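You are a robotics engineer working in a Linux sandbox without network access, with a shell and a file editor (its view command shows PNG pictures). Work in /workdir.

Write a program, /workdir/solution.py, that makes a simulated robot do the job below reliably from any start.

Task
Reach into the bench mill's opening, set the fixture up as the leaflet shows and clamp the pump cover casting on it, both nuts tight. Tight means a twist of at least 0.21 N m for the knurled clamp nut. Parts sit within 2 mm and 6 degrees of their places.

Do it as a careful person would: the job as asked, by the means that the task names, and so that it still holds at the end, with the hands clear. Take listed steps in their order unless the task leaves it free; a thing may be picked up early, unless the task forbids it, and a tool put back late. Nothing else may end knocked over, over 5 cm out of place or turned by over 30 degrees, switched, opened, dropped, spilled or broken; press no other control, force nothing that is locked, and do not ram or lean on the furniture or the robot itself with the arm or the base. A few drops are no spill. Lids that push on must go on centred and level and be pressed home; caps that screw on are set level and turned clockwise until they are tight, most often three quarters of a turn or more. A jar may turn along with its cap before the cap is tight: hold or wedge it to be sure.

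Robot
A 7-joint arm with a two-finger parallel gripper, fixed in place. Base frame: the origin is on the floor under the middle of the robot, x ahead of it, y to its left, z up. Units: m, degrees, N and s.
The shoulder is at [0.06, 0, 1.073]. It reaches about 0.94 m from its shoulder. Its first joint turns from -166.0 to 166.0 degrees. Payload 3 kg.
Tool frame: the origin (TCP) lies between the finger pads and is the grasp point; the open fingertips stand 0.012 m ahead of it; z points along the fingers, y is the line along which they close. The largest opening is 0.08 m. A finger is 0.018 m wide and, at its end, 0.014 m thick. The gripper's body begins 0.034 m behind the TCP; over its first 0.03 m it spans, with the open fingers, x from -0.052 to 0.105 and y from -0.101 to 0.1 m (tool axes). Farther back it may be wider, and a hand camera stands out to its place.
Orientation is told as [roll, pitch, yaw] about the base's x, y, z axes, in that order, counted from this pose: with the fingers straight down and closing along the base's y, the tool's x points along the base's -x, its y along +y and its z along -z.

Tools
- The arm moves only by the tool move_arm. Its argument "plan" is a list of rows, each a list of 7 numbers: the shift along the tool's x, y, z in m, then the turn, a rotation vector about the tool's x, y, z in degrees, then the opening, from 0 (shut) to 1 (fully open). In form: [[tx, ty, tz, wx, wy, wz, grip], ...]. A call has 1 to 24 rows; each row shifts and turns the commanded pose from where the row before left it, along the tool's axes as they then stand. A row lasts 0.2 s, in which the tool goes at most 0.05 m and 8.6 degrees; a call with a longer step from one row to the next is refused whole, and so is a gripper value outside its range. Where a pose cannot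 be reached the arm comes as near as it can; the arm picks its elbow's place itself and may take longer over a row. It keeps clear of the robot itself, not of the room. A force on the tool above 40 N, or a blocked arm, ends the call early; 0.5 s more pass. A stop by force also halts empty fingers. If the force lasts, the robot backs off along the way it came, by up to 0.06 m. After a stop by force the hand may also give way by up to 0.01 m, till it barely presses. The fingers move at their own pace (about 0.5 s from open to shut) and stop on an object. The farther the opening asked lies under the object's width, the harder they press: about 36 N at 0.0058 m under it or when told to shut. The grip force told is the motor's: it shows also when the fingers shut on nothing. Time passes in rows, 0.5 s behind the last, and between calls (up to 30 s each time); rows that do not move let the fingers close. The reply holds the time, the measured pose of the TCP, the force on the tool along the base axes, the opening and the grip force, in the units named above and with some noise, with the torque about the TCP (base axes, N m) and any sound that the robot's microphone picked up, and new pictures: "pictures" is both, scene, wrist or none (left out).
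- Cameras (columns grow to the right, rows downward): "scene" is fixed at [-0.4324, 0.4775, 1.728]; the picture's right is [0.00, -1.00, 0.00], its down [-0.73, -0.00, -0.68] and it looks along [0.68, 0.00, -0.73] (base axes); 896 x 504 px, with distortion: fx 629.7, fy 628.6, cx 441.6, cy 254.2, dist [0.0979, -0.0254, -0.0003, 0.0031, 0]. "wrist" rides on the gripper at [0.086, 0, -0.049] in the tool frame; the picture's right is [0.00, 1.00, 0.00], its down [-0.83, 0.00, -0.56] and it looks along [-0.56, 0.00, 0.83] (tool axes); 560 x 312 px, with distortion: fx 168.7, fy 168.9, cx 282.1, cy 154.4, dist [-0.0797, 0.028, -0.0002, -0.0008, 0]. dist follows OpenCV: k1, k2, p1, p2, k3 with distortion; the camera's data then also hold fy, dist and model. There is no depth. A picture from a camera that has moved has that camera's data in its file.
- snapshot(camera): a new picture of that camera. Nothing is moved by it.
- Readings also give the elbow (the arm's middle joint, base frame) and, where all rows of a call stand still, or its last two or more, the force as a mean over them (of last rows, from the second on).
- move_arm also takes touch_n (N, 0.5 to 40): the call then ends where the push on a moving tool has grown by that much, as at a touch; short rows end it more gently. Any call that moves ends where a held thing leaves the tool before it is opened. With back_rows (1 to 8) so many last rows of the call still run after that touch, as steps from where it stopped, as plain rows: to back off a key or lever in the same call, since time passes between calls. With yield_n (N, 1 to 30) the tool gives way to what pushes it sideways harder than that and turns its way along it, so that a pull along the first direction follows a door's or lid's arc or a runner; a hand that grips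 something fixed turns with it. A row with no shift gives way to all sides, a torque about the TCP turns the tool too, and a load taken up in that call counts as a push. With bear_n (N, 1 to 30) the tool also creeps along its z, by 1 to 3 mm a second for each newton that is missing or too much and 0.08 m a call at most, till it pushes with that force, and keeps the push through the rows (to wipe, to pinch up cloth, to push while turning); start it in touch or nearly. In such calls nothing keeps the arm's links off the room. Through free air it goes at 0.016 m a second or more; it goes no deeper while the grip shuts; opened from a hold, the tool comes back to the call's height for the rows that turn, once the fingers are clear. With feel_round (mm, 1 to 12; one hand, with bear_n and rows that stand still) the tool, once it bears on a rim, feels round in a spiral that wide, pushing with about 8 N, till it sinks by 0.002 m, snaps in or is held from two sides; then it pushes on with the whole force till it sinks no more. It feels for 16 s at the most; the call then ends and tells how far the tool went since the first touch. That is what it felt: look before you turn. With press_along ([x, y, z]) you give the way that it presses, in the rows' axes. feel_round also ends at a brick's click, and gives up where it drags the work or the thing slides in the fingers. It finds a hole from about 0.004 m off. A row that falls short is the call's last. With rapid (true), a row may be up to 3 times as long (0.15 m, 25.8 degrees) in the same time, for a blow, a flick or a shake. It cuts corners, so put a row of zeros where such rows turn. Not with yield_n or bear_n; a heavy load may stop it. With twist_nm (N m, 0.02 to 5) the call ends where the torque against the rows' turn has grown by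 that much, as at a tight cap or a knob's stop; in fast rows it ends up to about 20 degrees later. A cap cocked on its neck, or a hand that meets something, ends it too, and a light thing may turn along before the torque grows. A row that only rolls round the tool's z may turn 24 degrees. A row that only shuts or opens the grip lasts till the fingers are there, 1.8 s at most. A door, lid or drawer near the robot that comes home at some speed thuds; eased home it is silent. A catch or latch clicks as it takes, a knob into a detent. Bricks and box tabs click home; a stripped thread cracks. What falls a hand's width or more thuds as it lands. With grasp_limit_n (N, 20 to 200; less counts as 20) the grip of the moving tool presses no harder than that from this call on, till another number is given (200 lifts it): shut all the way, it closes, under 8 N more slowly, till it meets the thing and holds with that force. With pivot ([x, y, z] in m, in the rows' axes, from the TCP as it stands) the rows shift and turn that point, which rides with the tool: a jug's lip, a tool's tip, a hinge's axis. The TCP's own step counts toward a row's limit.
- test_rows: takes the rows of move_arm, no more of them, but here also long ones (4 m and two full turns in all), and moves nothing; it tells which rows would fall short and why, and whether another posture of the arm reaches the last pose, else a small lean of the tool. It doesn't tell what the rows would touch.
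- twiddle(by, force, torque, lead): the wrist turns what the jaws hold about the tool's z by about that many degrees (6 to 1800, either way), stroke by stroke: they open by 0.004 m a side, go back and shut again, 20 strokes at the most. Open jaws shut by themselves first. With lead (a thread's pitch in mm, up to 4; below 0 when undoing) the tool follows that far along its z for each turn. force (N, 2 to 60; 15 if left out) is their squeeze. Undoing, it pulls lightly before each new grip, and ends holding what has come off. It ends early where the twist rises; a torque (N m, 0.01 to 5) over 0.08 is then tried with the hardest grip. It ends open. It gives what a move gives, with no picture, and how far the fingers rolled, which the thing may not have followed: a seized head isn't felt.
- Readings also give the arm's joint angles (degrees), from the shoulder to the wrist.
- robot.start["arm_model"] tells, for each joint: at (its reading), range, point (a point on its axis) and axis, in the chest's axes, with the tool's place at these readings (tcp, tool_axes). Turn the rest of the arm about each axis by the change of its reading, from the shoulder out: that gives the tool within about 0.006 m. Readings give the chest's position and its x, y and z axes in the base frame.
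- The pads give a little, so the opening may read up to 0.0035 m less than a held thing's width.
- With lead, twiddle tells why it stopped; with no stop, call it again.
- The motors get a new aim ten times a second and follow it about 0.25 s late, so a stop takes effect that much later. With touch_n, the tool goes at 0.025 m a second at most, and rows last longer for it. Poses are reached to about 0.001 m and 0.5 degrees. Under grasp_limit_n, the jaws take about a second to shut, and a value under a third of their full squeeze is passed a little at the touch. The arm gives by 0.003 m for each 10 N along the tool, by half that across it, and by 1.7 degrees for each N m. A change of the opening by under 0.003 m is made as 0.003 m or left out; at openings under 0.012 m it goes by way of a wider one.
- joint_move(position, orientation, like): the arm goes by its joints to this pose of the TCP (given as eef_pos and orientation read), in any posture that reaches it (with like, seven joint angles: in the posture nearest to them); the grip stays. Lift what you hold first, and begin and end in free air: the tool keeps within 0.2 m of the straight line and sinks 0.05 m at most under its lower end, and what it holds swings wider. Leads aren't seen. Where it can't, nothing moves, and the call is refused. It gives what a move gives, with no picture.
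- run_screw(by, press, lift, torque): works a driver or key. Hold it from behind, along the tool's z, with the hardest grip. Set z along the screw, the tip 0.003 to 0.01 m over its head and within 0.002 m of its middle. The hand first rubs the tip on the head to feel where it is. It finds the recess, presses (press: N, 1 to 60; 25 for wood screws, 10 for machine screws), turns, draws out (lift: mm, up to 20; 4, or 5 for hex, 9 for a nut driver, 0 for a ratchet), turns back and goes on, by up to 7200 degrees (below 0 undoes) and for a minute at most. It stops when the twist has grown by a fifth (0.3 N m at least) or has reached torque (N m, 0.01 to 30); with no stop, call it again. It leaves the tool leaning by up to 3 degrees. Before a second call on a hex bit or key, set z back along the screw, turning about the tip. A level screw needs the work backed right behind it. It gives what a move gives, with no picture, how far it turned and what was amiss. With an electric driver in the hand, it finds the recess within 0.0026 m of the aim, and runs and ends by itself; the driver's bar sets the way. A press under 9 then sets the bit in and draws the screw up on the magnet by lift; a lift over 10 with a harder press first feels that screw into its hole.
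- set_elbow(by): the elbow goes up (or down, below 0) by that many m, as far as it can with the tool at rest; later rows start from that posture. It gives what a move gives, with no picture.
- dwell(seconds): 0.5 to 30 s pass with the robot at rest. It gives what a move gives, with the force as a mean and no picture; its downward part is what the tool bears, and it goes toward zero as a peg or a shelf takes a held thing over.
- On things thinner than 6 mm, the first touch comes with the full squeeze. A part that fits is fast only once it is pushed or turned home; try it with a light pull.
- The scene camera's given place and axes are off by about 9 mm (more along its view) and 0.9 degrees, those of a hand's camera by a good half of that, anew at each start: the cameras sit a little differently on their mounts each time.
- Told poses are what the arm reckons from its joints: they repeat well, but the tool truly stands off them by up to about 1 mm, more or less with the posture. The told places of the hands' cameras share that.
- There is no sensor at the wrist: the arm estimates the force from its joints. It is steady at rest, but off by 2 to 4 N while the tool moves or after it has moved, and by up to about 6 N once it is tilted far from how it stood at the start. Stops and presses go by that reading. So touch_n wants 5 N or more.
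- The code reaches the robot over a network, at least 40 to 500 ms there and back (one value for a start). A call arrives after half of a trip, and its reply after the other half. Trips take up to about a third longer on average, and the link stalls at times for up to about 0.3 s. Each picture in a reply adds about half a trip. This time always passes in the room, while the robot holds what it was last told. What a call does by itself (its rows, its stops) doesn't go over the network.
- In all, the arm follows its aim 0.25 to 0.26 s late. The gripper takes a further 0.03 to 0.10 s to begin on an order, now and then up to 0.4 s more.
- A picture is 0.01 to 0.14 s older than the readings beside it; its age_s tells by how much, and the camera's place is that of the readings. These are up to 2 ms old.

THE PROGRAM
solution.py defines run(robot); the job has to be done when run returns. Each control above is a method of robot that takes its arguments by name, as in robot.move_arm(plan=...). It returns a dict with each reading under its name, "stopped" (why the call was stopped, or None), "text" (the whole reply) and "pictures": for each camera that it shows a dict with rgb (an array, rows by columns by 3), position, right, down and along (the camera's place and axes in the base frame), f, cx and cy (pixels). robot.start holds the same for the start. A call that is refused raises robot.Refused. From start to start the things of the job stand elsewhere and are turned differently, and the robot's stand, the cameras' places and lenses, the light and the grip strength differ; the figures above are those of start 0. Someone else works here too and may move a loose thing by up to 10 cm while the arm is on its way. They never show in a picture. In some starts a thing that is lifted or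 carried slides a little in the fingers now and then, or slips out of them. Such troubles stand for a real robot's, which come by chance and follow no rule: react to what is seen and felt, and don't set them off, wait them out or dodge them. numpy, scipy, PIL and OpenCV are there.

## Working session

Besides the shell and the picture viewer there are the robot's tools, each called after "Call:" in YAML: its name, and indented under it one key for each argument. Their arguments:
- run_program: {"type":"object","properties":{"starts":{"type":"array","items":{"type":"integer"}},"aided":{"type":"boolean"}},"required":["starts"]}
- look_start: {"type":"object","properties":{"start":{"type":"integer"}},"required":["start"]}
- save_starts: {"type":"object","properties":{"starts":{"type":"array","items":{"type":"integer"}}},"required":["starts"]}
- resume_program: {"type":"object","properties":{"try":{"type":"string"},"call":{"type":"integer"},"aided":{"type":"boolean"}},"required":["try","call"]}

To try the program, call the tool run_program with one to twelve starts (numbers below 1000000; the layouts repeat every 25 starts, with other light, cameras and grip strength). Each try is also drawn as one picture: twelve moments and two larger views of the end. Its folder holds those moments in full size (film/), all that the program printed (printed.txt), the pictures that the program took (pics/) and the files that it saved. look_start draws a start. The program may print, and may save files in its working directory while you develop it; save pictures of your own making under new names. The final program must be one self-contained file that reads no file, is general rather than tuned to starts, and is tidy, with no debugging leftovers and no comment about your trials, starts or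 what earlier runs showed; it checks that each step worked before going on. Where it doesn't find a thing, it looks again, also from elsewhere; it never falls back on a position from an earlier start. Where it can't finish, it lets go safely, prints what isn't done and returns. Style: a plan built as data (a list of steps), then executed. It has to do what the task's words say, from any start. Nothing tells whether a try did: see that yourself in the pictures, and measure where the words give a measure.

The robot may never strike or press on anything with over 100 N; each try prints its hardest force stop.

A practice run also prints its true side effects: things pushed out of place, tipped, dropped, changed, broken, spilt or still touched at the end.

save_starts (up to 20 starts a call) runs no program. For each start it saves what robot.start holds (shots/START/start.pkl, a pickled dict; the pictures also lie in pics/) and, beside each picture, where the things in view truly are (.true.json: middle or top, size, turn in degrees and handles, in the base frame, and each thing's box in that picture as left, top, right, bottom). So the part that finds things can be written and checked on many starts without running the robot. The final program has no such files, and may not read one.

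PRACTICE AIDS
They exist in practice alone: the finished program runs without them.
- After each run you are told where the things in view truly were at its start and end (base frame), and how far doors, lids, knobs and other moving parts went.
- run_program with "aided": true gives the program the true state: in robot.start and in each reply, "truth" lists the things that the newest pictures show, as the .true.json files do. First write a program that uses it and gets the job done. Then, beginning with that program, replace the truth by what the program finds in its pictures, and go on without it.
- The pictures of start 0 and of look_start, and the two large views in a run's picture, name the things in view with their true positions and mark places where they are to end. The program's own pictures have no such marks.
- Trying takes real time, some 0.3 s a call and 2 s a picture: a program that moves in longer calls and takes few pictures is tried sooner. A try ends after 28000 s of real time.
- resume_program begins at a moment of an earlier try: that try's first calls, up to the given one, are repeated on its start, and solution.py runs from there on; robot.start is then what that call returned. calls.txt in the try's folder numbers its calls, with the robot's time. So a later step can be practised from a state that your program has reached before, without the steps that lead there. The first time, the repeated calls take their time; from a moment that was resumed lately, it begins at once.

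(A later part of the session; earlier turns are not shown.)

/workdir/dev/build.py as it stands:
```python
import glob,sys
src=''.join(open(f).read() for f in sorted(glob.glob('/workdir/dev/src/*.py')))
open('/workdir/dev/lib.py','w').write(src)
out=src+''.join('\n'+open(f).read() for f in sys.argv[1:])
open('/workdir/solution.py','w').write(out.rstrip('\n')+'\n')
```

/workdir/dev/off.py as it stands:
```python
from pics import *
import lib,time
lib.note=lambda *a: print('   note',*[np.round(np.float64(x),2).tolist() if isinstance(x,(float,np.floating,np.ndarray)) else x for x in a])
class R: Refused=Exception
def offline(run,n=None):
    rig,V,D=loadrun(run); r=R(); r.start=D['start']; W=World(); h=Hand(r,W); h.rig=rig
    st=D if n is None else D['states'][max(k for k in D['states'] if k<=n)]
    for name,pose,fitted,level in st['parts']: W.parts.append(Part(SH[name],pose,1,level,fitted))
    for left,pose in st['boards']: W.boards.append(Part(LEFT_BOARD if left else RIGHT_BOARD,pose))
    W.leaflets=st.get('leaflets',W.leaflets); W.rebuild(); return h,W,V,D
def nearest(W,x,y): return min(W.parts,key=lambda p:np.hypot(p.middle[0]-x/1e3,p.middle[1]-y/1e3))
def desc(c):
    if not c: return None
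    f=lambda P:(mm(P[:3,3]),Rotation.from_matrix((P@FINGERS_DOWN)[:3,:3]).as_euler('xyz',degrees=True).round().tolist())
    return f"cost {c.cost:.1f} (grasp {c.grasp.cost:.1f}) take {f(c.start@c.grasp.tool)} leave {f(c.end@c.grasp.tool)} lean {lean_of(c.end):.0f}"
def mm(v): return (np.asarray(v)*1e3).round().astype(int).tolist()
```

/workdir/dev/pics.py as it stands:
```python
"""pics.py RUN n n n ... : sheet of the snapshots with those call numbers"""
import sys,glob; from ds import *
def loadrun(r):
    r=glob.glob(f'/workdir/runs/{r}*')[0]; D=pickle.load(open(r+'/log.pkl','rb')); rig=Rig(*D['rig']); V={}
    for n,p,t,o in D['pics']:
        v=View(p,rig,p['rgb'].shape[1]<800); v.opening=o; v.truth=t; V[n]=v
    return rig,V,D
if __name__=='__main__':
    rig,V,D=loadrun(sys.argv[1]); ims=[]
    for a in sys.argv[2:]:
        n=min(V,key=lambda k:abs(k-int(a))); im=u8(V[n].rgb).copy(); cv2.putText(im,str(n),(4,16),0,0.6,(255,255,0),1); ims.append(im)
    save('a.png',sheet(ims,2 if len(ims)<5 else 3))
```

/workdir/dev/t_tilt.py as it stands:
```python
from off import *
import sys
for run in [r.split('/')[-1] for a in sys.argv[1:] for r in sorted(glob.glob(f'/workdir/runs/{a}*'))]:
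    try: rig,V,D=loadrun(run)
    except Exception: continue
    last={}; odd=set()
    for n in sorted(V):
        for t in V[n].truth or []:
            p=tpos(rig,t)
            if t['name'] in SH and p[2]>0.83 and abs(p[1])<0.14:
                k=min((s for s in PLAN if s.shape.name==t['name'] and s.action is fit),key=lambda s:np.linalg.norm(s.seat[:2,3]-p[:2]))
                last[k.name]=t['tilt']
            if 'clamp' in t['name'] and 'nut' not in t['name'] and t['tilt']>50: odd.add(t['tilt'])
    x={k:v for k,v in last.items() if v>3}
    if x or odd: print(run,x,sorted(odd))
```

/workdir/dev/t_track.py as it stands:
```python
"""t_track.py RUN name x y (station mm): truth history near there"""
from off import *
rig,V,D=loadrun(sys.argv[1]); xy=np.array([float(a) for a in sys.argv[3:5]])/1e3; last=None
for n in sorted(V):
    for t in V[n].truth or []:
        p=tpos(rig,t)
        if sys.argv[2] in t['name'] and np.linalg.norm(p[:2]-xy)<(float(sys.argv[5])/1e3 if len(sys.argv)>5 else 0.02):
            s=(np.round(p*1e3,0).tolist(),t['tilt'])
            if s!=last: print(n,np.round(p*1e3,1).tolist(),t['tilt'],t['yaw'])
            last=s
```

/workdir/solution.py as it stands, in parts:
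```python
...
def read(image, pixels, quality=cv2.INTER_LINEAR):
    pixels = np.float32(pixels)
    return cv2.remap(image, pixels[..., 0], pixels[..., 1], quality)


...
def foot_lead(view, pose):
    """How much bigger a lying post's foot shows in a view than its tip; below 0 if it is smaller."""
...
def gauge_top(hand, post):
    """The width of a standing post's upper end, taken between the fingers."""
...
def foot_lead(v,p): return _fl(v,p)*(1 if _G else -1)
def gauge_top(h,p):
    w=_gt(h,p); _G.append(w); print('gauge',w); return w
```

```bash
cd /workdir/dev
python build.py x_log.py x_run.py; grep -c "_fl,_gt" ../solution.py; python -c "import ast;ast.parse(open('../solution.py').read())"
```

```text
0
```

Call:
run_program:
  starts: [137,138,139,140,141,142,143,144,145,146,147,148]
  aided: true

```text
start 137: the program ran to its end; ended at 1168 s after 498 calls; force stops 0; side effects: none; picture: runs/029_start137/film.png
truly, at the start (base frame, m): brass rest pad middle [0.27, 0.69, 0.747], turned 146.0 degrees; brass rest pad middle [0.028, 0.654, 0.742], turned -64.0 degrees; brass rest pad middle [0.313, 0.307, 0.742], turned 68.0 degrees; locating pin middle [0.073, 0.658, 0.75], turned 60.0 degrees; heel post middle [0.11, 0.633, 0.75], turned 93.0 degrees; strap clamp middle [0.562, 0.023, 0.751], turned -165.0 degrees; thick washer middle [0.122, 0.532, 0.755], turned 45.0 degrees; locating pin middle [0.31, 0.545, 0.75], turned -171.0 degrees; heel post middle [0.297, 0.598, 0.755], turned -156.0 degrees; strap clamp middle [0.666, -0.031, 0.736], turned -141.0 degrees; thick washer middle [0.165, 0.49, 0.755], turned 45.0 degrees; knurled clamp nut middle [0.409, 0.153, 0.739], turned -61.0 degrees; knurled clamp nut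 middle [0.68, 0.064, 0.754], turned 160.0 degrees; parts board middle [0.204, 0.571, 0.743], turned -45.0 degrees
truly, at the end (base frame, m): brass rest pad middle [0.453, 0.368, 0.837], turned 78.0 degrees; brass rest pad middle [0.449, 0.436, 0.837], turned 122.0 degrees; locating pin middle [0.434, 0.4, 0.846], turned 34.0 degrees; heel post middle [0.403, 0.482, 0.845], turned -174.0 degrees; strap clamp middle [0.547, 0.338, 0.863], turned -45.0 degrees; thick washer middle [0.424, 0.461, 0.871], turned 139.0 degrees; locating pin middle [0.485, 0.349, 0.846], turned 161.0 degrees; heel post middle [0.567, 0.318, 0.845], turned 8.0 degrees; strap clamp middle [0.424, 0.461, 0.863], turned 135.0 degrees; thick washer middle [0.546, 0.339, 0.871], turned 68.0 degrees; pump cover casting middle [0.479, 0.393, 0.864], turned -45.0 degrees; knurled clamp nut middle [0.424, 0.461, 0.883], turned -114.0 degrees; knurled clamp nut middle [0.546, 0.339, 0.883], turned 111.0 degrees; parts board middle [0.589, 0.063, 0.737], turned -46.0 degrees; parts board middle [0.203, 0.571, 0.743], turned -45.0 degrees
495 The fixture is set up and the casting is clamped.

start 138: the program ran to its end; ended at 1372 s after 579 calls; force stops 0; side effects: none; picture: runs/029_start138/film.png
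truly, at the start (base frame, m): brass rest pad middle [0.708, 0.344, 0.742], turned -139.0 degrees; brass rest pad middle [0.482, 0.045, 0.742], turned -12.0 degrees; brass rest pad middle [0.468, 0.0, 0.742], turned 128.0 degrees; locating pin middle [0.659, 0.334, 0.75], turned -39.0 degrees; heel post middle [0.457, 0.101, 0.75], turned 142.0 degrees; strap clamp middle [0.797, -0.386, 0.736], turned 176.0 degrees; thick washer middle [0.513, 0.24, 0.755], turned 0.0 degrees; locating pin middle [0.486, -0.087, 0.75], turned -134.0 degrees; heel post middle [0.452, -0.128, 0.75], turned -1.0 degrees; strap clamp middle [0.651, -0.359, 0.736], turned -149.0 degrees; thick washer middle [0.513, 0.18, 0.755], turned 0.0 degrees; pump cover casting middle [0.758, -0.515, 0.745], turned 159.0 degrees; knurled clamp nut middle [0.473, -0.265, 0.739], turned -95.0 degrees; knurled clamp nut middle [0.446, -0.401, 0.742], turned 114.0 degrees
truly, at the end (base frame, m): locating pin middle [0.64, -0.073, 0.846], turned -8.0 degrees; strap clamp middle [0.676, -0.024, 0.863], turned 90.0 degrees; locating pin middle [0.64, -0.145, 0.846], turned -66.0 degrees; heel post middle [0.676, -0.226, 0.845], turned 32.0 degrees; strap clamp middle [0.676, -0.196, 0.863], turned -90.0 degrees; pump cover casting middle [0.667, -0.109, 0.864], turned -90.0 degrees; knurled clamp nut middle [0.676, -0.024, 0.883], turned -129.0 degrees; knurled clamp nut middle [0.676, -0.196, 0.883], turned 16.0 degrees; parts board middle [0.542, -0.425, 0.737], turned -79.0 degrees; parts board middle [0.598, 0.21, 0.743], turned -90.0 degrees
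369 right strap clamp: the strap clamp is no longer where it was
576 The fixture is set up and the casting is clamped.

start 139: the program ran to its end; ended at 1120 s after 484 calls; force stops 0; side effects: none; picture: runs/029_start139/film.png
truly, at the start (base frame, m): brass rest pad middle [0.673, 0.012, 0.742], turned 2.0 degrees; brass rest pad middle [0.544, -0.1, 0.742], turned -88.0 degrees; brass rest pad middle [0.594, -0.042, 0.742], turned 60.0 degrees; locating pin middle [0.843, -0.09, 0.75], turned -157.0 degrees; heel post middle [0.513, -0.126, 0.75], turned 152.0 degrees; strap clamp middle [0.158, -0.696, 0.744], turned -100.0 degrees; thick washer middle [0.66, -0.081, 0.755], turned -46.0 degrees; locating pin middle [0.739, -0.02, 0.75], turned -154.0 degrees; heel post middle [0.423, -0.243, 0.75], turned -138.0 degrees; strap clamp middle [0.243, -0.594, 0.751], turned -140.0 degrees; thick washer middle [0.617, -0.123, 0.755], turned -46.0 degrees; pump cover casting middle [0.339, -0.708, 0.745], turned 108.0 degrees; knurled clamp nut middle [0.105, -0.646, 0.739], turned -79.0 degrees; knurled clamp nut middle [0.195, -0.47, 0.739], turned 140.0 degrees
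truly, at the end (base frame, m): locating pin middle [0.455, -0.45, 0.845], turned 106.0 degrees; strap clamp middle [0.445, -0.512, 0.863], turned -135.0 degrees; thick washer middle [0.445, -0.511, 0.871], turned 45.0 degrees; locating pin middle [0.506, -0.399, 0.845], turned -117.0 degrees; heel post middle [0.588, -0.368, 0.845], turned -69.0 degrees; strap clamp middle [0.567, -0.388, 0.863], turned 45.0 degrees; thick washer middle [0.567, -0.389, 0.871], turned 4.0 degrees; pump cover casting middle [0.499, -0.444, 0.864], turned -135.0 degrees; knurled clamp nut middle [0.445, -0.511, 0.883], turned -8.0 degrees; knurled clamp nut middle [0.567, -0.389, 0.883], turned 115.0 degrees; parts board middle [0.205, -0.581, 0.737], turned -140.0 degrees; parts board middle [0.698, -0.163, 0.743], turned -136.0 degrees
481 The fixture is set up and the casting is clamped.

start 140: the program ran to its end; ended at 1326 s after 515 calls; force stops 0; side effects: none; picture: runs/029_start140/film.png
truly, at the start (base frame, m): brass rest pad middle [0.158, 0.455, 0.742], turned -53.0 degrees; brass rest pad middle [0.079, 0.468, 0.742], turned -131.0 degrees; brass rest pad middle [0.216, 0.39, 0.742], turned -48.0 degrees; locating pin middle [-0.004, 0.665, 0.75], turned -146.0 degrees; heel post middle [0.272, 0.73, 0.739], turned -45.0 degrees; strap clamp middle [0.469, 0.148, 0.749], turned 150.0 degrees; thick washer middle [0.087, 0.568, 0.755], turned 45.0 degrees; locating pin middle [0.281, 0.323, 0.75], turned -7.0 degrees; heel post middle [0.184, 0.366, 0.75], turned 175.0 degrees; strap clamp middle [0.589, 0.172, 0.751], turned 133.0 degrees; thick washer middle [0.13, 0.525, 0.755], turned 45.0 degrees; pump cover casting middle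 [0.703, 0.274, 0.745], turned -131.0 degrees; knurled clamp nut middle [0.601, 0.026, 0.739], turned -78.0 degrees; knurled clamp nut middle [0.365, 0.181, 0.739], turned 20.0 degrees; parts board middle [0.168, 0.607, 0.743], turned -45.0 degrees
truly, at the end (base frame, m): locating pin middle [0.399, 0.436, 0.846], turned -117.0 degrees; heel post middle [0.532, 0.354, 0.845], turned 12.0 degrees; strap clamp middle [0.511, 0.374, 0.863], turned -45.0 degrees; thick washer middle [0.511, 0.375, 0.871], turned 139.0 degrees; locating pin middle [0.45, 0.385, 0.846], turned 68.0 degrees; heel post middle [0.368, 0.517, 0.845], turned 49.0 degrees; strap clamp middle [0.388, 0.496, 0.863], turned 135.0 degrees; thick washer middle [0.39, 0.497, 0.871], turned 69.0 degrees; pump cover casting middle [0.443, 0.43, 0.864], turned -45.0 degrees; knurled clamp nut middle [0.511, 0.375, 0.883], turned 107.0 degrees; knurled clamp nut middle [0.389, 0.496, 0.883], turned 99.0 degrees; parts board middle [0.562, 0.121, 0.737], turned -48.0 degrees; parts board middle [0.168, 0.607, 0.743], turned -45.0 degrees
512 The fixture is set up and the casting is clamped.

start 141: the program ran to its end; ended at 1452 s after 675 calls; force stops 0; side effects: none; picture: runs/029_start141/film.png
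truly, at the start (base frame, m): brass rest pad middle [0.276, 0.613, 0.747], turned -30.0 degrees; brass rest pad middle [0.108, 0.66, 0.747], turned 2.0 degrees; brass rest pad middle [0.146, 0.738, 0.742], turned 135.0 degrees; locating pin middle [-0.002, 0.599, 0.75], turned -120.0 degrees; heel post middle [0.233, 0.549, 0.75], turned -145.0 degrees; thick washer middle [0.052, 0.532, 0.755], turned 45.0 degrees; locating pin middle [0.065, 0.677, 0.75], turned 164.0 degrees; heel post middle [0.056, 0.725, 0.75], turned 60.0 degrees; strap clamp middle [0.375, 0.156, 0.736], turned -92.0 degrees; thick washer middle [0.094, 0.49, 0.755], turned 45.0 degrees; pump cover casting middle [0.705, 0.176, 0.745], turned -138.0 degrees; knurled clamp nut middle [0.541, 0.136, 0.754], turned 96.0 degrees; knurled clamp nut middle [0.63, 0.005, 0.739], turned 157.0 degrees; parts board middle [0.133, 0.571, 0.743], turned -45.0 degrees
truly, at the end (base frame, m): locating pin middle [0.414, 0.349, 0.845], turned -46.0 degrees; heel post middle [0.496, 0.318, 0.845], turned 169.0 degrees; strap clamp middle [0.353, 0.462, 0.863], turned 135.0 degrees; thick washer middle [0.475, 0.339, 0.871], turned 135.0 degrees; locating pin middle [0.364, 0.4, 0.845], turned -164.0 degrees; heel post middle [0.332, 0.482, 0.845], turned 143.0 degrees; strap clamp middle [0.475, 0.339, 0.863], turned -45.0 degrees; thick washer middle [0.354, 0.461, 0.871], turned 65.0 degrees; pump cover casting middle [0.408, 0.393, 0.864], turned -45.0 degrees; knurled clamp nut middle [0.354, 0.461, 0.883], turned -52.0 degrees; knurled clamp nut middle [0.475, 0.339, 0.883], turned -20.0 degrees; parts board middle [0.532, 0.073, 0.737], turned -45.0 degrees; parts board middle [0.133, 0.571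, 0.743], turned -45.0 degrees
339 right heel post: the heel post does not sit in its place
672 The fixture is set up and the casting is clamped.

start 142: the program ran to its end; ended at 1503 s after 570 calls; force stops 0; side effects: none; picture: runs/029_start142/film.png
truly, at the start (base frame, m): brass rest pad middle [0.157, 0.54, 0.742], turned 9.0 degrees; brass rest pad middle [0.188, 0.485, 0.742], turned 146.0 degrees; brass rest pad middle [0.124, 0.512, 0.742], turned -82.0 degrees; locating pin middle [0.063, 0.741, 0.75], turned 121.0 degrees; heel post middle [0.248, 0.614, 0.75], turned 171.0 degrees; strap clamp middle [0.446, 0.163, 0.736], turned -59.0 degrees; thick washer middle [0.087, 0.639, 0.755], turned 45.0 degrees; locating pin middle [0.077, 0.775, 0.75], turned 1.0 degrees; heel post middle [0.018, 0.779, 0.75], turned -43.0 degrees; strap clamp middle [0.567, 0.022, 0.736], turned -31.0 degrees; thick washer middle [0.129, 0.596, 0.755], turned 45.0 degrees; pump cover casting middle [0.702, 0.392, 0.745], turned -133.0 degrees; knurled clamp nut middle [0.725, 0.279, 0.739], turned 77.0 degrees; knurled clamp nut middle [0.518, 0.163, 0.754], turned -176.0 degrees
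truly, at the end (base frame, m): brass rest pad middle [0.418, 0.474, 0.837], turned 96.0 degrees; locating pin middle [0.399, 0.506, 0.846], turned 156.0 degrees; heel post middle [0.532, 0.424, 0.845], turned -36.0 degrees; strap clamp middle [0.511, 0.444, 0.863], turned -43.0 degrees; thick washer middle [0.389, 0.568, 0.871], turned 131.0 degrees; locating pin middle [0.45, 0.455, 0.845], turned 81.0 degrees; heel post middle [0.368, 0.588, 0.845], turned 45.0 degrees; strap clamp middle [0.388, 0.567, 0.863], turned 134.0 degrees; pump cover casting middle [0.443, 0.499, 0.864], turned -45.0 degrees; knurled clamp nut middle [0.389, 0.567, 0.883], turned -20.0 degrees; parts board middle [0.564, 0.164, 0.737], turned -48.0 degrees; parts board middle [0.168, 0.677, 0.743], turned -45.0 degrees
123 front rest pad: the brass rest pad is no longer where it was
567 The fixture is set up and the casting is clamped.

start 143: the program ran to its end; ended at 1214 s after 507 calls; force stops 0; side effects: none; picture: runs/029_start143/film.png
truly, at the start (base frame, m): brass rest pad middle [0.018, 0.549, 0.742], turned -179.0 degrees; brass rest pad middle [0.19, 0.384, 0.742], turned 57.0 degrees; brass rest pad middle [0.147, 0.741, 0.742], turned -111.0 degrees; locating pin middle [0.177, 0.438, 0.75], turned -98.0 degrees; heel post middle [0.253, 0.344, 0.75], turned -161.0 degrees; strap clamp middle [0.588, -0.031, 0.736], turned -49.0 degrees; thick washer middle [0.087, 0.568, 0.755], turned 45.0 degrees; locating pin middle [0.304, 0.616, 0.75], turned 92.0 degrees; heel post middle [0.151, 0.792, 0.75], turned -65.0 degrees; strap clamp middle [0.599, 0.22, 0.747], turned -20.0 degrees; thick washer middle [0.13, 0.525, 0.755], turned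 45.0 degrees; pump cover casting middle [0.729, 0.283, 0.745], turned -22.0 degrees; knurled clamp nut middle [0.604, 0.021, 0.744], turned -60.0 degrees; knurled clamp nut middle [0.67, 0.177, 0.739], turned -109.0 degrees
truly, at the end (base frame, m): locating pin middle [0.399, 0.435, 0.845], turned 37.0 degrees; heel post middle [0.368, 0.518, 0.845], turned -45.0 degrees; strap clamp middle [0.388, 0.497, 0.863], turned 135.0 degrees; thick washer middle [0.389, 0.496, 0.871], turned 133.0 degrees; locating pin middle [0.45, 0.384, 0.845], turned 42.0 degrees; heel post middle [0.532, 0.353, 0.845], turned 34.0 degrees; strap clamp middle [0.512, 0.374, 0.863], turned -45.0 degrees; thick washer middle [0.51, 0.375, 0.871], turned 69.0 degrees; pump cover casting middle [0.443, 0.429, 0.864], turned -45.0 degrees; knurled clamp nut middle [0.511, 0.375, 0.883], turned 1.0 degrees; knurled clamp nut middle [0.389, 0.496, 0.883], turned 154.0 degrees; parts board middle [0.578, 0.119, 0.737], turned -45.0 degrees; parts board middle [0.168, 0.607, 0.743], turned -45.0 degrees
504 The fixture is set up and the casting is clamped.

start 144: the program ran to its end; ended at 1178 s after 499 calls; force stops 0; side effects: none; picture: runs/029_start144/film.png
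truly, at the start (base frame, m): brass rest pad middle [0.07, 0.765, 0.742], turned 47.0 degrees; brass rest pad middle [0.018, 0.715, 0.742], turned -5.0 degrees; brass rest pad middle [0.175, 0.496, 0.742], turned 8.0 degrees; locating pin middle [0.017, 0.597, 0.75], turned 95.0 degrees; heel post middle [0.058, 0.718, 0.739], turned 43.0 degrees; strap clamp middle [0.448, 0.204, 0.736], turned 109.0 degrees; thick washer middle [0.089, 0.631, 0.755], turned 42.0 degrees; locating pin middle [0.169, 0.817, 0.75], turned -177.0 degrees; heel post middle [0.239, 0.468, 0.75], turned 166.0 degrees; strap clamp middle [0.597, 0.182, 0.751], turned 46.0 degrees; thick washer middle [0.129, 0.587, 0.755], turned 42.0 degrees; pump cover casting middle [0.747, 0.34, 0.745], turned 111.0 degrees; knurled clamp nut middle [0.638, 0.101, 0.739], turned 168.0 degrees; knurled clamp nut middle [0.713, 0.133, 0.739], turned -81.0 degrees
truly, at the end (base frame, m): brass rest pad middle [0.418, 0.475, 0.837], turned -145.0 degrees; locating pin middle [0.399, 0.506, 0.845], turned 129.0 degrees; heel post middle [0.532, 0.424, 0.845], turned -14.0 degrees; strap clamp middle [0.511, 0.446, 0.863], turned -45.0 degrees; thick washer middle [0.51, 0.445, 0.871], turned 132.0 degrees; locating pin middle [0.45, 0.456, 0.845], turned -72.0 degrees; heel post middle [0.368, 0.588, 0.845], turned 82.0 degrees; strap clamp middle [0.388, 0.568, 0.863], turned 136.0 degrees; thick washer middle [0.389, 0.567, 0.871], turned 67.0 degrees; pump cover casting middle [0.443, 0.5, 0.864], turned -45.0 degrees; knurled clamp nut middle [0.389, 0.567, 0.883], turned 37.0 degrees; knurled clamp nut middle [0.511, 0.445, 0.883], turned -65.0 degrees; parts board middle [0.172, 0.666, 0.743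], turned -48.0 degrees; parts board middle [0.586, 0.185, 0.737], turned -46.0 degrees
496 The fixture is set up and the casting is clamped.

start 145: the program ran to its end; ended at 1325 s after 622 calls; force stops 0; side effects: none; picture: runs/029_start145/film.png
truly, at the start (base frame, m): brass rest pad middle [0.164, 0.376, 0.742], turned -80.0 degrees; brass rest pad middle [-0.001, 0.515, 0.742], turned 140.0 degrees; brass rest pad middle [0.183, 0.341, 0.742], turned 149.0 degrees; locating pin middle [0.046, 0.579, 0.75], turned -52.0 degrees; heel post middle [0.373, 0.627, 0.75], turned -105.0 degrees; strap clamp middle [0.742, 0.05, 0.736], turned -39.0 degrees; thick washer middle [0.087, 0.497, 0.755], turned 45.0 degrees; locating pin middle [0.004, 0.471, 0.737], turned 133.0 degrees; heel post middle [0.329, 0.592, 0.75], turned 110.0 degrees; strap clamp middle [0.465, 0.025, 0.736], turned -37.0 degrees; thick washer middle [0.129, 0.455, 0.755], turned 45.0 degrees; pump cover casting middle [0.714, 0.222, 0.745], turned 50.0 degrees; knurled clamp nut middle [0.322, 0.155, 0.739], turned 15.0 degrees; knurled clamp nut middle [0.765, 0.143, 0.739], turned -128.0 degrees; parts board middle [0.168, 0.536, 0.743], turned -45.0 degrees
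truly, at the end (base frame, m): brass rest pad middle [0.418, 0.333, 0.837], turned 74.0 degrees; brass rest pad middle [0.414, 0.401, 0.837], turned -112.0 degrees; locating pin middle [0.399, 0.365, 0.846], turned -26.0 degrees; heel post middle [0.368, 0.447, 0.845], turned -69.0 degrees; strap clamp middle [0.388, 0.427, 0.863], turned 134.0 degrees; thick washer middle [0.51, 0.304, 0.871], turned 137.0 degrees; locating pin middle [0.449, 0.314, 0.846], turned -19.0 degrees; heel post middle [0.532, 0.283, 0.845], turned -87.0 degrees; strap clamp middle [0.511, 0.304, 0.863], turned -45.0 degrees; thick washer middle [0.39, 0.426, 0.871], turned 67.0 degrees; pump cover casting middle [0.442, 0.358, 0.864], turned -45.0 degrees; knurled clamp nut middle [0.511, 0.304, 0.883], turned 69.0 degrees; knurled clamp nut middle [0.389, 0.426, 0.883], turned 137.0 degrees; parts board middle [0.578, 0.048, 0.737], turned -45.0 degrees; parts board middle [0.168, 0.536, 0.743], turned -45.0 degrees
160 right rest pad: the brass rest pad is no longer where it was
619 The fixture is set up and the casting is clamped.

start 146: the program ran to its end; ended at 1369 s after 601 calls; force stops 0; side effects: none; picture: runs/029_start146/film.png
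truly, at the start (base frame, m): brass rest pad middle [0.28, 0.579, 0.742], turned 116.0 degrees; brass rest pad middle [0.372, 0.307, 0.742], turned 7.0 degrees; brass rest pad middle [0.141, 0.524, 0.742], turned -98.0 degrees; locating pin middle [0.178, 0.504, 0.75], turned 136.0 degrees; heel post middle [0.484, 0.594, 0.739], turned -49.0 degrees; strap clamp middle [0.836, -0.076, 0.736], turned -56.0 degrees; thick washer middle [0.264, 0.462, 0.755], turned 45.0 degrees; locating pin middle [0.424, 0.216, 0.75], turned -147.0 degrees; heel post middle [0.477, 0.486, 0.75], turned -132.0 degrees; strap clamp middle [0.758, 0.067, 0.751], turned 60.0 degrees; thick washer middle [0.306, 0.419, 0.755], turned 45.0 degrees; pump cover casting middle [0.912, 0.151, 0.745], turned 27.0 degrees; knurled clamp nut middle [0.566, 0.096, 0.739], turned 154.0 degrees; knurled clamp nut middle [0.595, 0.026, 0.739], turned 87.0 degrees
truly, at the end (base frame, m): locating pin middle [0.627, 0.278, 0.846], turned -143.0 degrees; strap clamp middle [0.564, 0.391, 0.863], turned 135.0 degrees; thick washer middle [0.566, 0.39, 0.871], turned 132.0 degrees; locating pin middle [0.576, 0.329, 0.846], turned -116.0 degrees; heel post middle [0.545, 0.412, 0.845], turned -180.0 degrees; strap clamp middle [0.688, 0.267, 0.863], turned -44.0 degrees; thick washer middle [0.688, 0.268, 0.871], turned 69.0 degrees; pump cover casting middle [0.62, 0.322, 0.864], turned -45.0 degrees; knurled clamp nut middle [0.687, 0.269, 0.883], turned 71.0 degrees; knurled clamp nut middle [0.566, 0.39, 0.883], turned -8.0 degrees; parts board middle [0.737, -0.008, 0.737], turned -42.0 degrees; parts board middle [0.345, 0.501, 0.743], turned -45.0 degrees
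68 left rest pad: the brass rest pad does not lie as it did
78 left rest pad: the brass rest pad is no longer where it was
175 front rest pad: the brass rest pad does not lie as it did
598 The fixture is set up and the casting is clamped.

start 147: the program ran to its end; ended at 1361 s after 735 calls; force stops 0; side effects: none; picture: runs/029_start147/film.png
truly, at the start (base frame, m): brass rest pad middle [0.578, 0.43, 0.742], turned -64.0 degrees; brass rest pad middle [0.445, 0.332, 0.742], turned 17.0 degrees; brass rest pad middle [0.484, -0.067, 0.742], turned -87.0 degrees; locating pin middle [0.47, 0.124, 0.75], turned -132.0 degrees; heel post middle [0.506, 0.424, 0.739], turned -173.0 degrees; strap clamp middle [0.498, -0.244, 0.751], turned -148.0 degrees; thick washer middle [0.513, 0.34, 0.755], turned 0.0 degrees; locating pin middle [0.661, 0.438, 0.75], turned -66.0 degrees; heel post middle [0.457, 0.217, 0.75], turned 153.0 degrees; strap clamp middle [0.597, -0.323, 0.751], turned -16.0 degrees; thick washer middle [0.513, 0.28, 0.755], turned 0.0 degrees; pump cover casting middle [0.733, -0.327, 0.745], turned -81.0 degrees; knurled clamp nut middle [0.495, -0.128, 0.739], turned 129.0 degrees; knurled clamp nut middle [0.524, -0.385, 0.754], turned 13.0 degrees; parts board middle [0.533, -0.325, 0.737], turned -89.0 degrees
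truly, at the end (base frame, m): locating pin middle [0.64, 0.026, 0.845], turned -84.0 degrees; heel post middle [0.676, -0.126, 0.845], turned 103.0 degrees; strap clamp middle [0.676, -0.096, 0.863], turned -90.0 degrees; thick washer middle [0.676, -0.096, 0.871], turned 93.0 degrees; locating pin middle [0.64, -0.046, 0.845], turned 18.0 degrees; heel post middle [0.676, 0.106, 0.845], turned -130.0 degrees; strap clamp middle [0.676, 0.077, 0.863], turned 90.0 degrees; thick washer middle [0.676, 0.076, 0.871], turned 22.0 degrees; pump cover casting middle [0.667, -0.01, 0.864], turned -90.0 degrees; knurled clamp nut middle [0.455, -0.188, 0.739], turned -121.0 degrees; knurled clamp nut middle [0.676, 0.076, 0.891], turned 14.0 degrees; parts board middle [0.533, -0.325, 0.737], turned -89.0 degrees; parts board middle [0.598, 0.31, 0.743], turned -90.0 degrees
154 left locating pin: the locating pin left the fingers
557 right nut on its stud: the knurled clamp nut left the fingers
616 right nut on its stud: the knurled clamp nut does not lie as it did
630 right nut on its stud: the knurled clamp nut does not lie as it did
644 right nut on its stud: the knurled clamp nut does not lie as it did
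704 right nut on its stud: the knurled clamp nut does not lie as it did
718 right nut on its stud: the knurled clamp nut does not lie as it did
732 right nut on its stud: the knurled clamp nut does not lie as it did
732 Stopped: the knurled clamp nut does not lie as it did. Not done: right nut on its stud, left nut tight, right nut tight.

start 148: the program ran to its end; ended at 1268 s after 526 calls; force stops 0; side effects: none; picture: runs/029_start148/film.png
truly, at the start (base frame, m): brass rest pad middle [0.117, 0.741, 0.742], turned 53.0 degrees; brass rest pad middle [0.241, 0.556, 0.742], turned -71.0 degrees; brass rest pad middle [0.304, 0.356, 0.742], turned 123.0 degrees; locating pin middle [0.317, 0.627, 0.737], turned -131.0 degrees; heel post middle [0.173, 0.468, 0.75], turned -41.0 degrees; strap clamp middle [0.478, 0.176, 0.736], turned -67.0 degrees; thick washer middle [0.104, 0.591, 0.755], turned 45.0 degrees; locating pin middle [0.081, 0.695, 0.75], turned 26.0 degrees; heel post middle [0.227, 0.413, 0.75], turned 24.0 degrees; strap clamp middle [0.699, 0.127, 0.747], turned -130.0 degrees; thick washer middle [0.147, 0.548, 0.755], turned 45.0 degrees; pump cover casting middle [0.768, 0.319, 0.745], turned 40.0 degrees; knurled clamp nut middle [0.547, 0.189, 0.754], turned -29.0 degrees; knurled clamp nut middle [0.597, 0.031, 0.739], turned -23.0 degrees; parts board middle [0.616, 0.166, 0.737], turned -50.0 degrees
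truly, at the end (base frame, m): brass rest pad middle [0.449, 0.507, 0.837], turned 149.0 degrees; brass rest pad middle [0.453, 0.439, 0.837], turned -170.0 degrees; locating pin middle [0.485, 0.42, 0.845], turned -131.0 degrees; heel post middle [0.567, 0.389, 0.845], turned 81.0 degrees; strap clamp middle [0.424, 0.533, 0.863], turned 135.0 degrees; thick washer middle [0.546, 0.41, 0.871], turned 138.0 degrees; locating pin middle [0.434, 0.471, 0.845], turned 65.0 degrees; heel post middle [0.403, 0.553, 0.845], turned 106.0 degrees; strap clamp middle [0.548, 0.409, 0.863], turned -45.0 degrees; thick washer middle [0.424, 0.532, 0.871], turned 138.0 degrees; pump cover casting middle [0.478, 0.464, 0.864], turned -45.0 degrees; knurled clamp nut middle [0.424, 0.532, 0.883], turned 24.0 degrees; knurled clamp nut middle [0.546, 0.41, 0.883], turned -108.0 degrees; parts board middle [0.616, 0.166, 0.737], turned -50.0 degrees; parts board middle [0.185, 0.63, 0.743], turned -45.0 degrees
523 The fixture is set up and the casting is clamped.
```

```bash
cd /workdir/dev; python t_tilt.py 029; ./lg 029_start147 553 560 170; ./lg 029_start147 600 645 170; python t_track.py 029_start147 nut -220 -180 60; python pics.py 029_start147 609 611 616 630
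```

```text
553 {plan: 1,touch_n: 8} p=[-181.4,-117.3,772.5] o=[-0.2,-10.2,-1.5] F=[0.3,-0.9,0.2] gap=44.7 
554 {plan: 9,touch_n: 7} p=[-181.5,-116.9,748.0] o=[-0.2,-10.3,-1.5] F=[0.7,-0.0,0.7] gap=44.7 
555 {plan: 1} p=[-181.8,-116.7,747.8] o=[0.1,-10.0,-1.6] F=[1.1,-0.0,0.3] gap=29.5 
556 {plan: 3} p=[-181.6,-117.6,777.5] o=[0.1,-9.9,-1.6] F=[1.8,0.4,-0.8] gap=29.5 
557 {plan: 3} p=[-182.1,-117.1,813.9] o=[-0.0,-10.0,-1.6] F=[0.7,-0.0,-0.1] gap=0.0 STOP 3: the held thing left the tool
   # PRINT right nut on its stud: the knurled clamp nut left the fingers
558 {plan: 1} p=[-182.1,-117.1,813.8] o=[-0.0,-10.0,-1.6] F=[0.6,-0.0,-0.1] gap=7.9 
559 {plan: 6,touch_n: 15} p=[-181.9,-117.1,843.5] o=[-0.0,-10.0,-1.6] F=[0.7,-0.4,-0.8] gap=7.9 
560 J p=[-186.1,-86.8,885.9] o=[0.0,17.2,60.2] F=[0.3,0.3,0.4] gap=7.9 
600 J p=[67.2,327.2,948.8] o=[0.0,17.1,139.8] F=[0.5,1.2,-0.3] gap=7.9 
601 J p=[136.7,292.7,928.7] o=[-0.1,17.1,139.8] F=[1.2,0.8,-0.3] gap=7.9 
   # leaflet [221.77,239.6] 14.8 0.45 1.3
   # stock nut[-222,-177]/180/0.55
603 J p=[67.5,327.1,1059.0] o=[0.0,17.1,139.8] F=[0.6,1.3,0.4] gap=7.9 
604 J p=[-105.0,82.3,1090.1] o=[0.0,-0.2,-0.1] F=[1.8,0.1,0.4] gap=7.9 
605 J p=[-277.1,-162.4,1059.6] o=[0.1,17.1,40.0] F=[-0.2,-0.2,-0.4] gap=7.9 
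606 J p=[-206.6,-161.5,804.2] o=[0.0,16.9,39.8] F=[0.1,-0.2,-0.2] gap=7.9 
608 J p=[-220.3,-174.1,813.1] o=[0.2,17.2,-100.1] F=[0.6,-0.8,-1.5] gap=7.9 
609 J p=[-219.8,-174.5,793.3] o=[0.2,17.2,-100.0] F=[0.1,-0.1,-1.5] gap=7.9 
   # plan knurled clamp nut [-221.69,-177.06,739.5] 180.0 0.6 None
   # tidy False 0.0 13.3 90.0 False False
611 {plan: 1} p=[-219.9,-174.2,793.4] o=[0.2,17.2,-100.0] F=[0.1,-0.2,-1.3] gap=42.9 
612 J p=[-219.9,-174.3,813.8] o=[0.2,17.1,-99.9] F=[0.8,-0.0,-0.7] gap=42.9 
613 J p=[-225.1,-177.1,842.3] o=[0.1,-0.1,0.1] F=[0.1,0.1,-1.1] gap=42.9 
614 J p=[-229.1,-178.9,810.2] o=[0.3,-64.9,12.1] F=[1.7,0.8,-0.6] gap=42.9 
615 J p=[-229.5,-179.2,790.6] o=[0.3,-64.9,12.0] F=[2.1,-0.1,-0.4] gap=42.9 
   # last 1.0 0.24 2.15
   # PRINT right nut on its stud: the knurled clamp nut does not lie as it did
617 {plan: 1} p=[-229.7,-179.0,790.6] o=[0.4,-64.9,12.0] F=[2.4,0.5,-0.2] gap=42.9 
618 {plan: 7,touch_n: 15} p=[-229.4,-178.9,821.0] o=[0.4,-64.8,12.0] F=[1.8,-0.0,-1.6] gap=42.9 
619 J p=[-230.1,-179.0,841.2] o=[0.3,-64.8,12.1] F=[1.3,0.8,-1.5] gap=42.9 
620 J p=[-234.5,-172.2,862.9] o=[0.1,0.2,0.1] F=[0.1,-0.4,-0.5] gap=42.9 
621 J p=[-240.0,-164.7,824.3] o=[-0.1,17.0,139.7] F=[0.4,0.9,-0.6] gap=42.9 
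622 J p=[-240.0,-164.8,804.2] o=[-0.1,17.0,140.2] F=[0.6,0.7,-0.1] gap=42.9 
624 J p=[-231.3,-190.1,825.7] o=[0.0,-15.0,59.8] F=[1.2,-0.3,-1.0] gap=42.9 
625 J p=[-231.7,-190.1,805.9] o=[-0.1,-15.0,59.9] F=[1.9,0.2,-1.2] gap=42.9 
   # plan knurled clamp nut [-221.28,-176.67,739.5] 180.0 0.64 None
   # tidy False 0.0 13.3 90.0 False False
627 {plan: 1} p=[-231.9,-190.0,805.9] o=[-0.1,-14.9,59.8] F=[1.9,0.2,-1.3] gap=42.9 
628 J p=[-228.9,-178.7,810.9] o=[0.4,-64.8,16.0] F=[1.8,-0.4,-0.9] gap=42.9 
629 J p=[-228.7,-178.8,790.2] o=[0.5,-64.8,16.0] F=[1.8,-0.6,-0.5] gap=42.9 
   # last 1.0 0.17 1.82
   # PRINT right nut on its stud: the knurled clamp nut does not lie as it did
631 {plan: 1} p=[-228.8,-178.7,790.4] o=[0.5,-64.8,15.9] F=[1.9,-0.7,-0.4] gap=42.9 
632 {plan: 6,touch_n: 15} p=[-229.4,-178.7,820.1] o=[-0.4,-65.0,16.7] F=[2.1,-0.4,-1.2] gap=42.9 
633 J p=[-229.5,-178.9,840.3] o=[-0.4,-64.9,16.7] F=[2.1,-0.1,-1.0] gap=42.9 
634 J p=[-234.0,-171.7,861.9] o=[-0.2,0.0,-0.1] F=[1.1,-0.7,-0.6] gap=42.9 
635 J p=[-239.7,-164.5,824.2] o=[0.1,17.1,139.9] F=[0.5,-0.1,-0.8] gap=42.9 
636 J p=[-239.3,-164.6,804.4] o=[-0.0,17.1,139.9] F=[1.2,0.4,-0.9] gap=42.9 
638 J p=[-231.0,-189.3,825.8] o=[0.3,-15.0,59.7] F=[0.5,0.2,-0.3] gap=42.9 
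639 J p=[-230.9,-189.4,805.8] o=[0.2,-15.1,59.9] F=[0.2,0.2,-0.8] gap=42.9 
   # plan knurled clamp nut [-221.34,-176.8,739.5] 180.0 0.66 None
   # tidy False 0.0 13.3 90.0 False False
641 {plan: 1} p=[-231.0,-189.2,805.9] o=[0.2,-15.0,59.9] F=[0.1,0.3,-0.8] gap=42.9 
642 J p=[-229.1,-178.7,810.3] o=[0.1,-65.2,13.1] F=[1.4,-0.5,-0.8] gap=42.9 
643 J p=[-228.9,-178.9,790.7] o=[0.1,-65.2,13.2] F=[2.6,0.6,-0.4] gap=42.9 
   # last 1.0 0.23 0.75
   # PRINT right nut on its stud: the knurled clamp nut does not lie as it did
645 {plan: 1} p=[-229.0,-178.5,790.5] o=[0.1,-65.1,13.1] F=[2.7,0.7,-0.4] gap=42.9 
561 [-222.2, -178.7, 739.0] 180 -121.0
```

View /workdir/v/a.png

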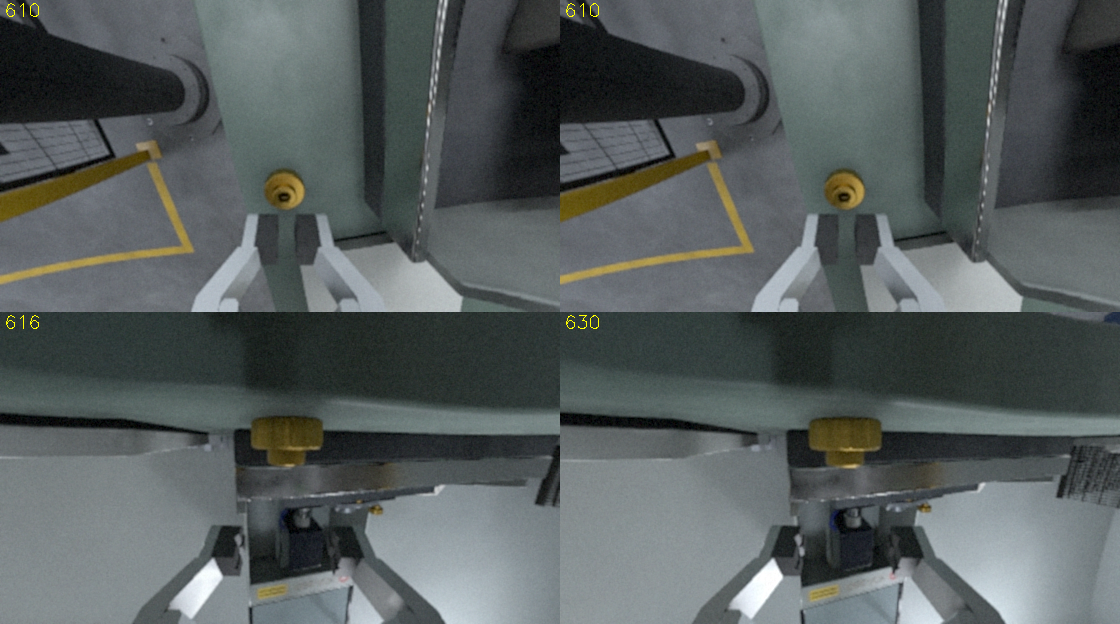

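```bash
cd /workdir/dev; ./lg 029_start141 305 345 170 | cut -c1-190; python t_track.py 029_start141 post 0 -116 30; echo; ./lg 029_start146 60 70 150;  ./lg 029_start146 166 200 150; grep -h "# last" ../runs/02[679]*/calls.log | awk '{print $4}' | sort -n | head -20 | tr '\n' ' '
```

```text
305 J p=[-100.7,191.1,915.2] o=[-0.3,0.0,0.1] F=[1.3,0.1,1.1] gap=20.2 
306 J p=[-19.1,265.8,832.9] o=[0.0,17.0,80.2] F=[-1.7,-1.0,1.2] gap=20.2 
307 J p=[-18.9,265.8,812.8] o=[-0.1,16.9,80.0] F=[-1.4,-0.3,2.0] gap=20.2 
309 J p=[-18.9,265.6,833.3] o=[-0.1,16.9,80.0] F=[-0.4,-1.2,-0.6] gap=20.2 
310 J p=[-26.2,245.3,838.7] o=[0.1,-15.0,-60.0] F=[-1.1,-0.5,-0.3] gap=20.2 
311 J p=[-26.1,245.2,819.3] o=[0.1,-15.0,-60.0] F=[-0.1,-0.5,1.7] gap=20.2 
   # plan heel post [-22.81,235.7,750.7] 10.05 0.49 3.17
313 {plan: 1} p=[-26.3,245.4,819.4] o=[0.1,-15.0,-59.9] F=[-0.1,-0.6,1.8] gap=32.3 
314 J p=[-96.3,280.5,840.0] o=[0.2,-15.0,-60.0] F=[-0.8,-0.4,0.5] gap=32.3 
315 J p=[-90.4,273.0,827.8] o=[2.6,15.3,95.5] F=[-1.0,0.1,0.8] gap=32.3 
316 J p=[-20.6,238.4,808.3] o=[2.8,15.3,95.5] F=[-0.8,0.8,1.7] gap=32.3 
318 {plan: 1,touch_n: 8} p=[-20.9,237.5,788.5] o=[2.6,15.3,95.4] F=[-0.5,0.2,1.9] gap=32.3 
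319 {plan: 9,touch_n: 7} p=[-21.9,237.1,763.3] o=[2.6,15.3,95.4] F=[0.4,-0.5,1.5] gap=32.3 
320 {plan: 1} p=[-22.1,237.5,763.5] o=[2.6,15.3,95.4] F=[-0.6,-0.3,1.3] gap=17.0 
321 {plan: 3} p=[-22.6,237.2,793.1] o=[2.6,15.3,95.4] F=[-0.8,-0.1,-1.5] gap=17.0 
322 J p=[-92.2,271.9,860.0] o=[2.6,15.3,95.5] F=[-1.2,-0.9,1.5] gap=17.0 
323 J p=[-100.0,77.1,927.7] o=[0.2,0.2,0.1] F=[0.5,0.4,-0.3] gap=17.0 
324 J p=[-72.3,-119.1,935.9] o=[-0.3,25.1,-134.8] F=[1.6,-1.5,-0.2] gap=17.0 
325 J p=[-2.2,-118.4,915.4] o=[0.1,25.1,-134.9] F=[-0.4,1.1,0.3] gap=17.0 
326 {plan: 8,touch_n: 10} p=[-2.2,-118.4,879.6] o=[0.0,25.0,-135.3] F=[1.0,0.8,0.3] gap=17.0 
   # hold heel post 0.77 [0.26,0.24,0.25,0.29] 9.24
   # truehold [2.58,-0.06,2.41] tilt 11 believed 0.14 
328 {plan: 1,touch_n: 8} p=[-2.2,-118.4,879.9] o=[0.0,25.0,-135.3] F=[0.9,1.1,0.2] gap=17.0 
329 {plan: 12,touch_n: 6} p=[-2.0,-118.2,868.6] o=[0.0,25.0,-135.3] F=[-0.9,-1.2,1.1] gap=17.0 STOP 9 touch
330 {bear_n: 10,pa,plan: 2,feel_round: 3} p=[-3.3,-118.7,867.3] o=[0.3,25.2,-134.6] F=[1.1,-1.5,6.9] gap=17.0 
331 {bear_n: 10,pa,plan: 2,feel_round: 3} p=[-3.7,-119.9,853.0] o=[-0.1,25.2,-130.2] F=[1.6,0.4,6.3] gap=17.0 
332 {plan: 1} p=[-3.7,-119.7,853.0] o=[-0.2,25.2,-130.2] F=[-0.2,0.1,-0.2] gap=29.8 
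333 {plan: 5} p=[-5.1,-119.6,893.0] o=[-0.2,25.2,-131.7] F=[-0.2,1.2,0.5] gap=29.8 
335 {plan: 1} p=[-5.1,-119.6,905.7] o=[-0.1,25.2,-131.7] F=[1.3,0.8,-0.2] gap=29.8 
336 J p=[14.7,-120.1,903.2] o=[0.0,0.2,-19.9] F=[0.1,0.7,1.4] gap=29.8 
   # seat heel post 0.54 [0.75,3.01,-1.5] 90.0 False
338 J p=[-1.5,-130.4,903.8] o=[0.0,0.1,-99.9] F=[0.7,0.8,-0.2] gap=29.8 
   # seat heel post 0.55 [0.71,3.05,-1.5] 90.0 False
   # PRINT right heel post: the heel post does not sit in its place
340 {plan: 1} p=[-1.4,-130.5,903.8] o=[0.0,0.1,-99.8] F=[0.9,0.8,-0.3] gap=29.8 
341 {plan: 7,touch_n: 15} p=[-1.5,-130.5,933.7] o=[0.0,0.1,-99.8] F=[0.6,0.4,-0.6] gap=29.8 
342 J p=[-12.8,-137.9,904.3] o=[0.2,17.0,-119.8] F=[1.3,1.3,0.9] gap=29.8 
344 J p=[-12.4,-137.9,924.0] o=[0.2,16.9,-119.7] F=[0.3,0.6,-0.2] gap=29.8 
345 J p=[-100.5,-123.5,948.5] o=[0.1,-0.2,0.2] F=[0.1,-0.4,-0.6] gap=29.8 
327 [1.9, -114.0, 866.0] 11 -13.0
334 [1.2, -113.3, 844.0] 90 5.0
369 [-0.2, -116.1, 867.0] 1 169.0
374 [-0.2, -116.1, 845.0] 0 169.0

61 J p=[-289.2,180.0,808.4] o=[0.2,16.7,159.9] F=[1.1,0.4,-1.7] gap=79.9 
62 J p=[-161.3,168.1,825.2] o=[-0.0,-15.1,20.1] F=[1.3,-1.6,-0.3] gap=79.9 
   # plan brass rest pad [-196.23,164.84,742.0] 0.0 0.61 0.92
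64 {plan: 1} p=[-161.4,168.1,825.3] o=[-0.0,-15.0,20.2] F=[1.2,-1.6,-0.4] gap=34.0 
65 J p=[-161.2,168.1,845.3] o=[0.0,-15.1,20.2] F=[1.2,-0.5,-0.7] gap=34.0 
66 J p=[-196.2,164.9,819.6] o=[0.0,0.0,-5.0] F=[1.1,0.1,-0.8] gap=34.0 
67 J p=[-195.9,164.9,799.6] o=[0.0,0.0,-5.0] F=[1.0,0.3,-1.1] gap=34.0 
   # last 1.0 0.01 1.29
   # PRINT left rest pad: the brass rest pad does not lie as it did
69 {plan: 1} p=[-195.9,164.9,799.9] o=[0.0,0.0,-5.0] F=[1.1,0.3,-1.1] gap=34.0 
70 {plan: 7,touch_n: 15} p=[-196.0,164.9,829.5] o=[0.0,0.0,-5.0] F=[1.3,-0.5,-2.4] gap=34.0 
166 J p=[-261.5,264.9,809.5] o=[0.0,0.0,120.0] F=[0.5,-0.6,-0.6] gap=27.8 
168 J p=[-227.5,205.8,790.7] o=[0.0,0.2,0.0] F=[0.9,-0.8,-0.2] gap=27.8 
   # plan brass rest pad [-241.18,214.3,738.0] 90.0 0.6 6.79
170 {plan: 1} p=[-227.5,205.8,790.7] o=[0.0,0.2,0.1] F=[0.8,-0.7,-0.1] gap=23.8 
171 J p=[-227.7,205.8,810.4] o=[0.0,0.2,0.1] F=[1.0,-0.8,-1.9] gap=23.8 
172 J p=[-251.0,225.0,823.0] o=[-0.0,-59.9,-46.9] F=[0.6,-0.9,-2.6] gap=23.8 
173 J p=[-251.3,224.8,803.5] o=[0.1,-60.0,-47.0] F=[-0.3,-0.3,-0.4] gap=23.8 
174 {plan: 3,touch_n: 10} p=[-250.8,224.7,791.2] o=[0.1,-60.0,-47.1] F=[0.4,-0.4,-1.5] gap=23.8 
   # last 1.0 0.66 4.91
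   # PRINT front rest pad: the brass rest pad does not lie as it did
176 {plan: 1} p=[-250.8,224.7,791.3] o=[0.1,-59.9,-47.1] F=[0.6,-0.4,-1.5] gap=23.8 
177 {plan: 7,touch_n: 15} p=[-250.8,224.9,821.2] o=[0.2,-59.9,-47.1] F=[0.8,0.6,-1.6] gap=23.8 
178 J p=[-251.5,224.9,841.6] o=[0.1,-59.9,-47.1] F=[-0.2,-0.6,-1.5] gap=23.8 
179 J p=[-262.3,265.2,829.9] o=[0.2,-0.2,119.6] F=[-1.1,-0.4,-1.9] gap=23.8 
180 J p=[-261.9,265.6,810.0] o=[0.2,-0.2,119.8] F=[2.3,-0.1,-0.3] gap=23.8 
182 J p=[-227.4,207.1,790.6] o=[0.0,0.2,-0.2] F=[0.7,-0.4,-0.9] gap=23.8 
   # plan brass rest pad [-241.15,214.02,738.0] 90.0 0.6 6.77
184 {plan: 1} p=[-227.5,207.0,790.5] o=[0.0,0.2,-0.1] F=[0.4,-0.5,-0.8] gap=23.8 
185 J p=[-228.1,206.7,810.0] o=[0.0,0.2,-0.1] F=[1.6,-0.0,-1.4] gap=23.8 
186 J p=[-251.7,224.8,823.2] o=[-0.3,-60.0,-46.5] F=[-0.1,-0.5,-2.6] gap=23.8 
187 J p=[-251.3,224.8,802.9] o=[-0.1,-60.1,-46.7] F=[0.5,-0.2,-0.8] gap=23.8 
188 {plan: 3,touch_n: 10} p=[-251.0,224.3,791.0] o=[-0.2,-60.0,-46.7] F=[0.4,-1.0,-1.6] gap=23.8 
   # last 1.0 0.73 1.73
190 {plan: 1,touch_n: 8} p=[-251.5,224.2,770.6] o=[-0.0,-60.0,-48.3] F=[0.6,-0.3,-2.1] gap=23.8 
191 {plan: 9,touch_n: 7} p=[-250.9,224.2,746.1] o=[-0.0,-60.1,-48.3] F=[-1.1,-0.3,-1.0] gap=23.8 
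192 {plan: 1} p=[-251.0,224.3,746.1] o=[-0.0,-60.0,-48.3] F=[-1.1,-0.3,-1.0] gap=14.6 
193 {plan: 4} p=[-251.1,224.7,776.0] o=[-0.0,-60.0,-48.3] F=[1.0,-1.1,-3.8] gap=14.6 
194 {plan: 3} p=[-251.5,224.8,811.7] o=[-0.1,-60.0,-48.3] F=[0.9,-1.2,-3.7] gap=14.6 
195 J p=[-251.4,224.8,831.3] o=[0.1,-60.0,-48.4] F=[0.8,0.9,-1.7] gap=14.6 
196 J p=[-144.7,114.3,892.6] o=[0.2,-0.2,0.1] F=[0.5,-0.9,-1.9] gap=14.6 
197 J p=[-38.0,4.0,893.1] o=[-0.1,29.9,30.0] F=[0.6,-0.4,-2.4] gap=14.6 
198 J p=[-37.8,3.7,873.2] o=[-0.1,29.8,30.0] F=[1.2,-0.2,-1.4] gap=14.6 
   # hold brass rest pad 0.59 [0.6,0.6,0.56,0.6] 1.3
   # truehold [0.03,-0.01,0.56] tilt 2 believed 0.29 
200 {plan: 1,touch_n: 8} p=[-38.0,3.8,873.2] o=[-0.0,29.8,30.0] F=[1.1,-0.4,-1.4] gap=14.6 
0.01 0.1 0.11 0.17 0.19 0.23 0.24 0.33 0.34 0.34 0.35 0.36 0.37 0.38 0.38 0.38 0.38 0.38 0.39 0.39 
```

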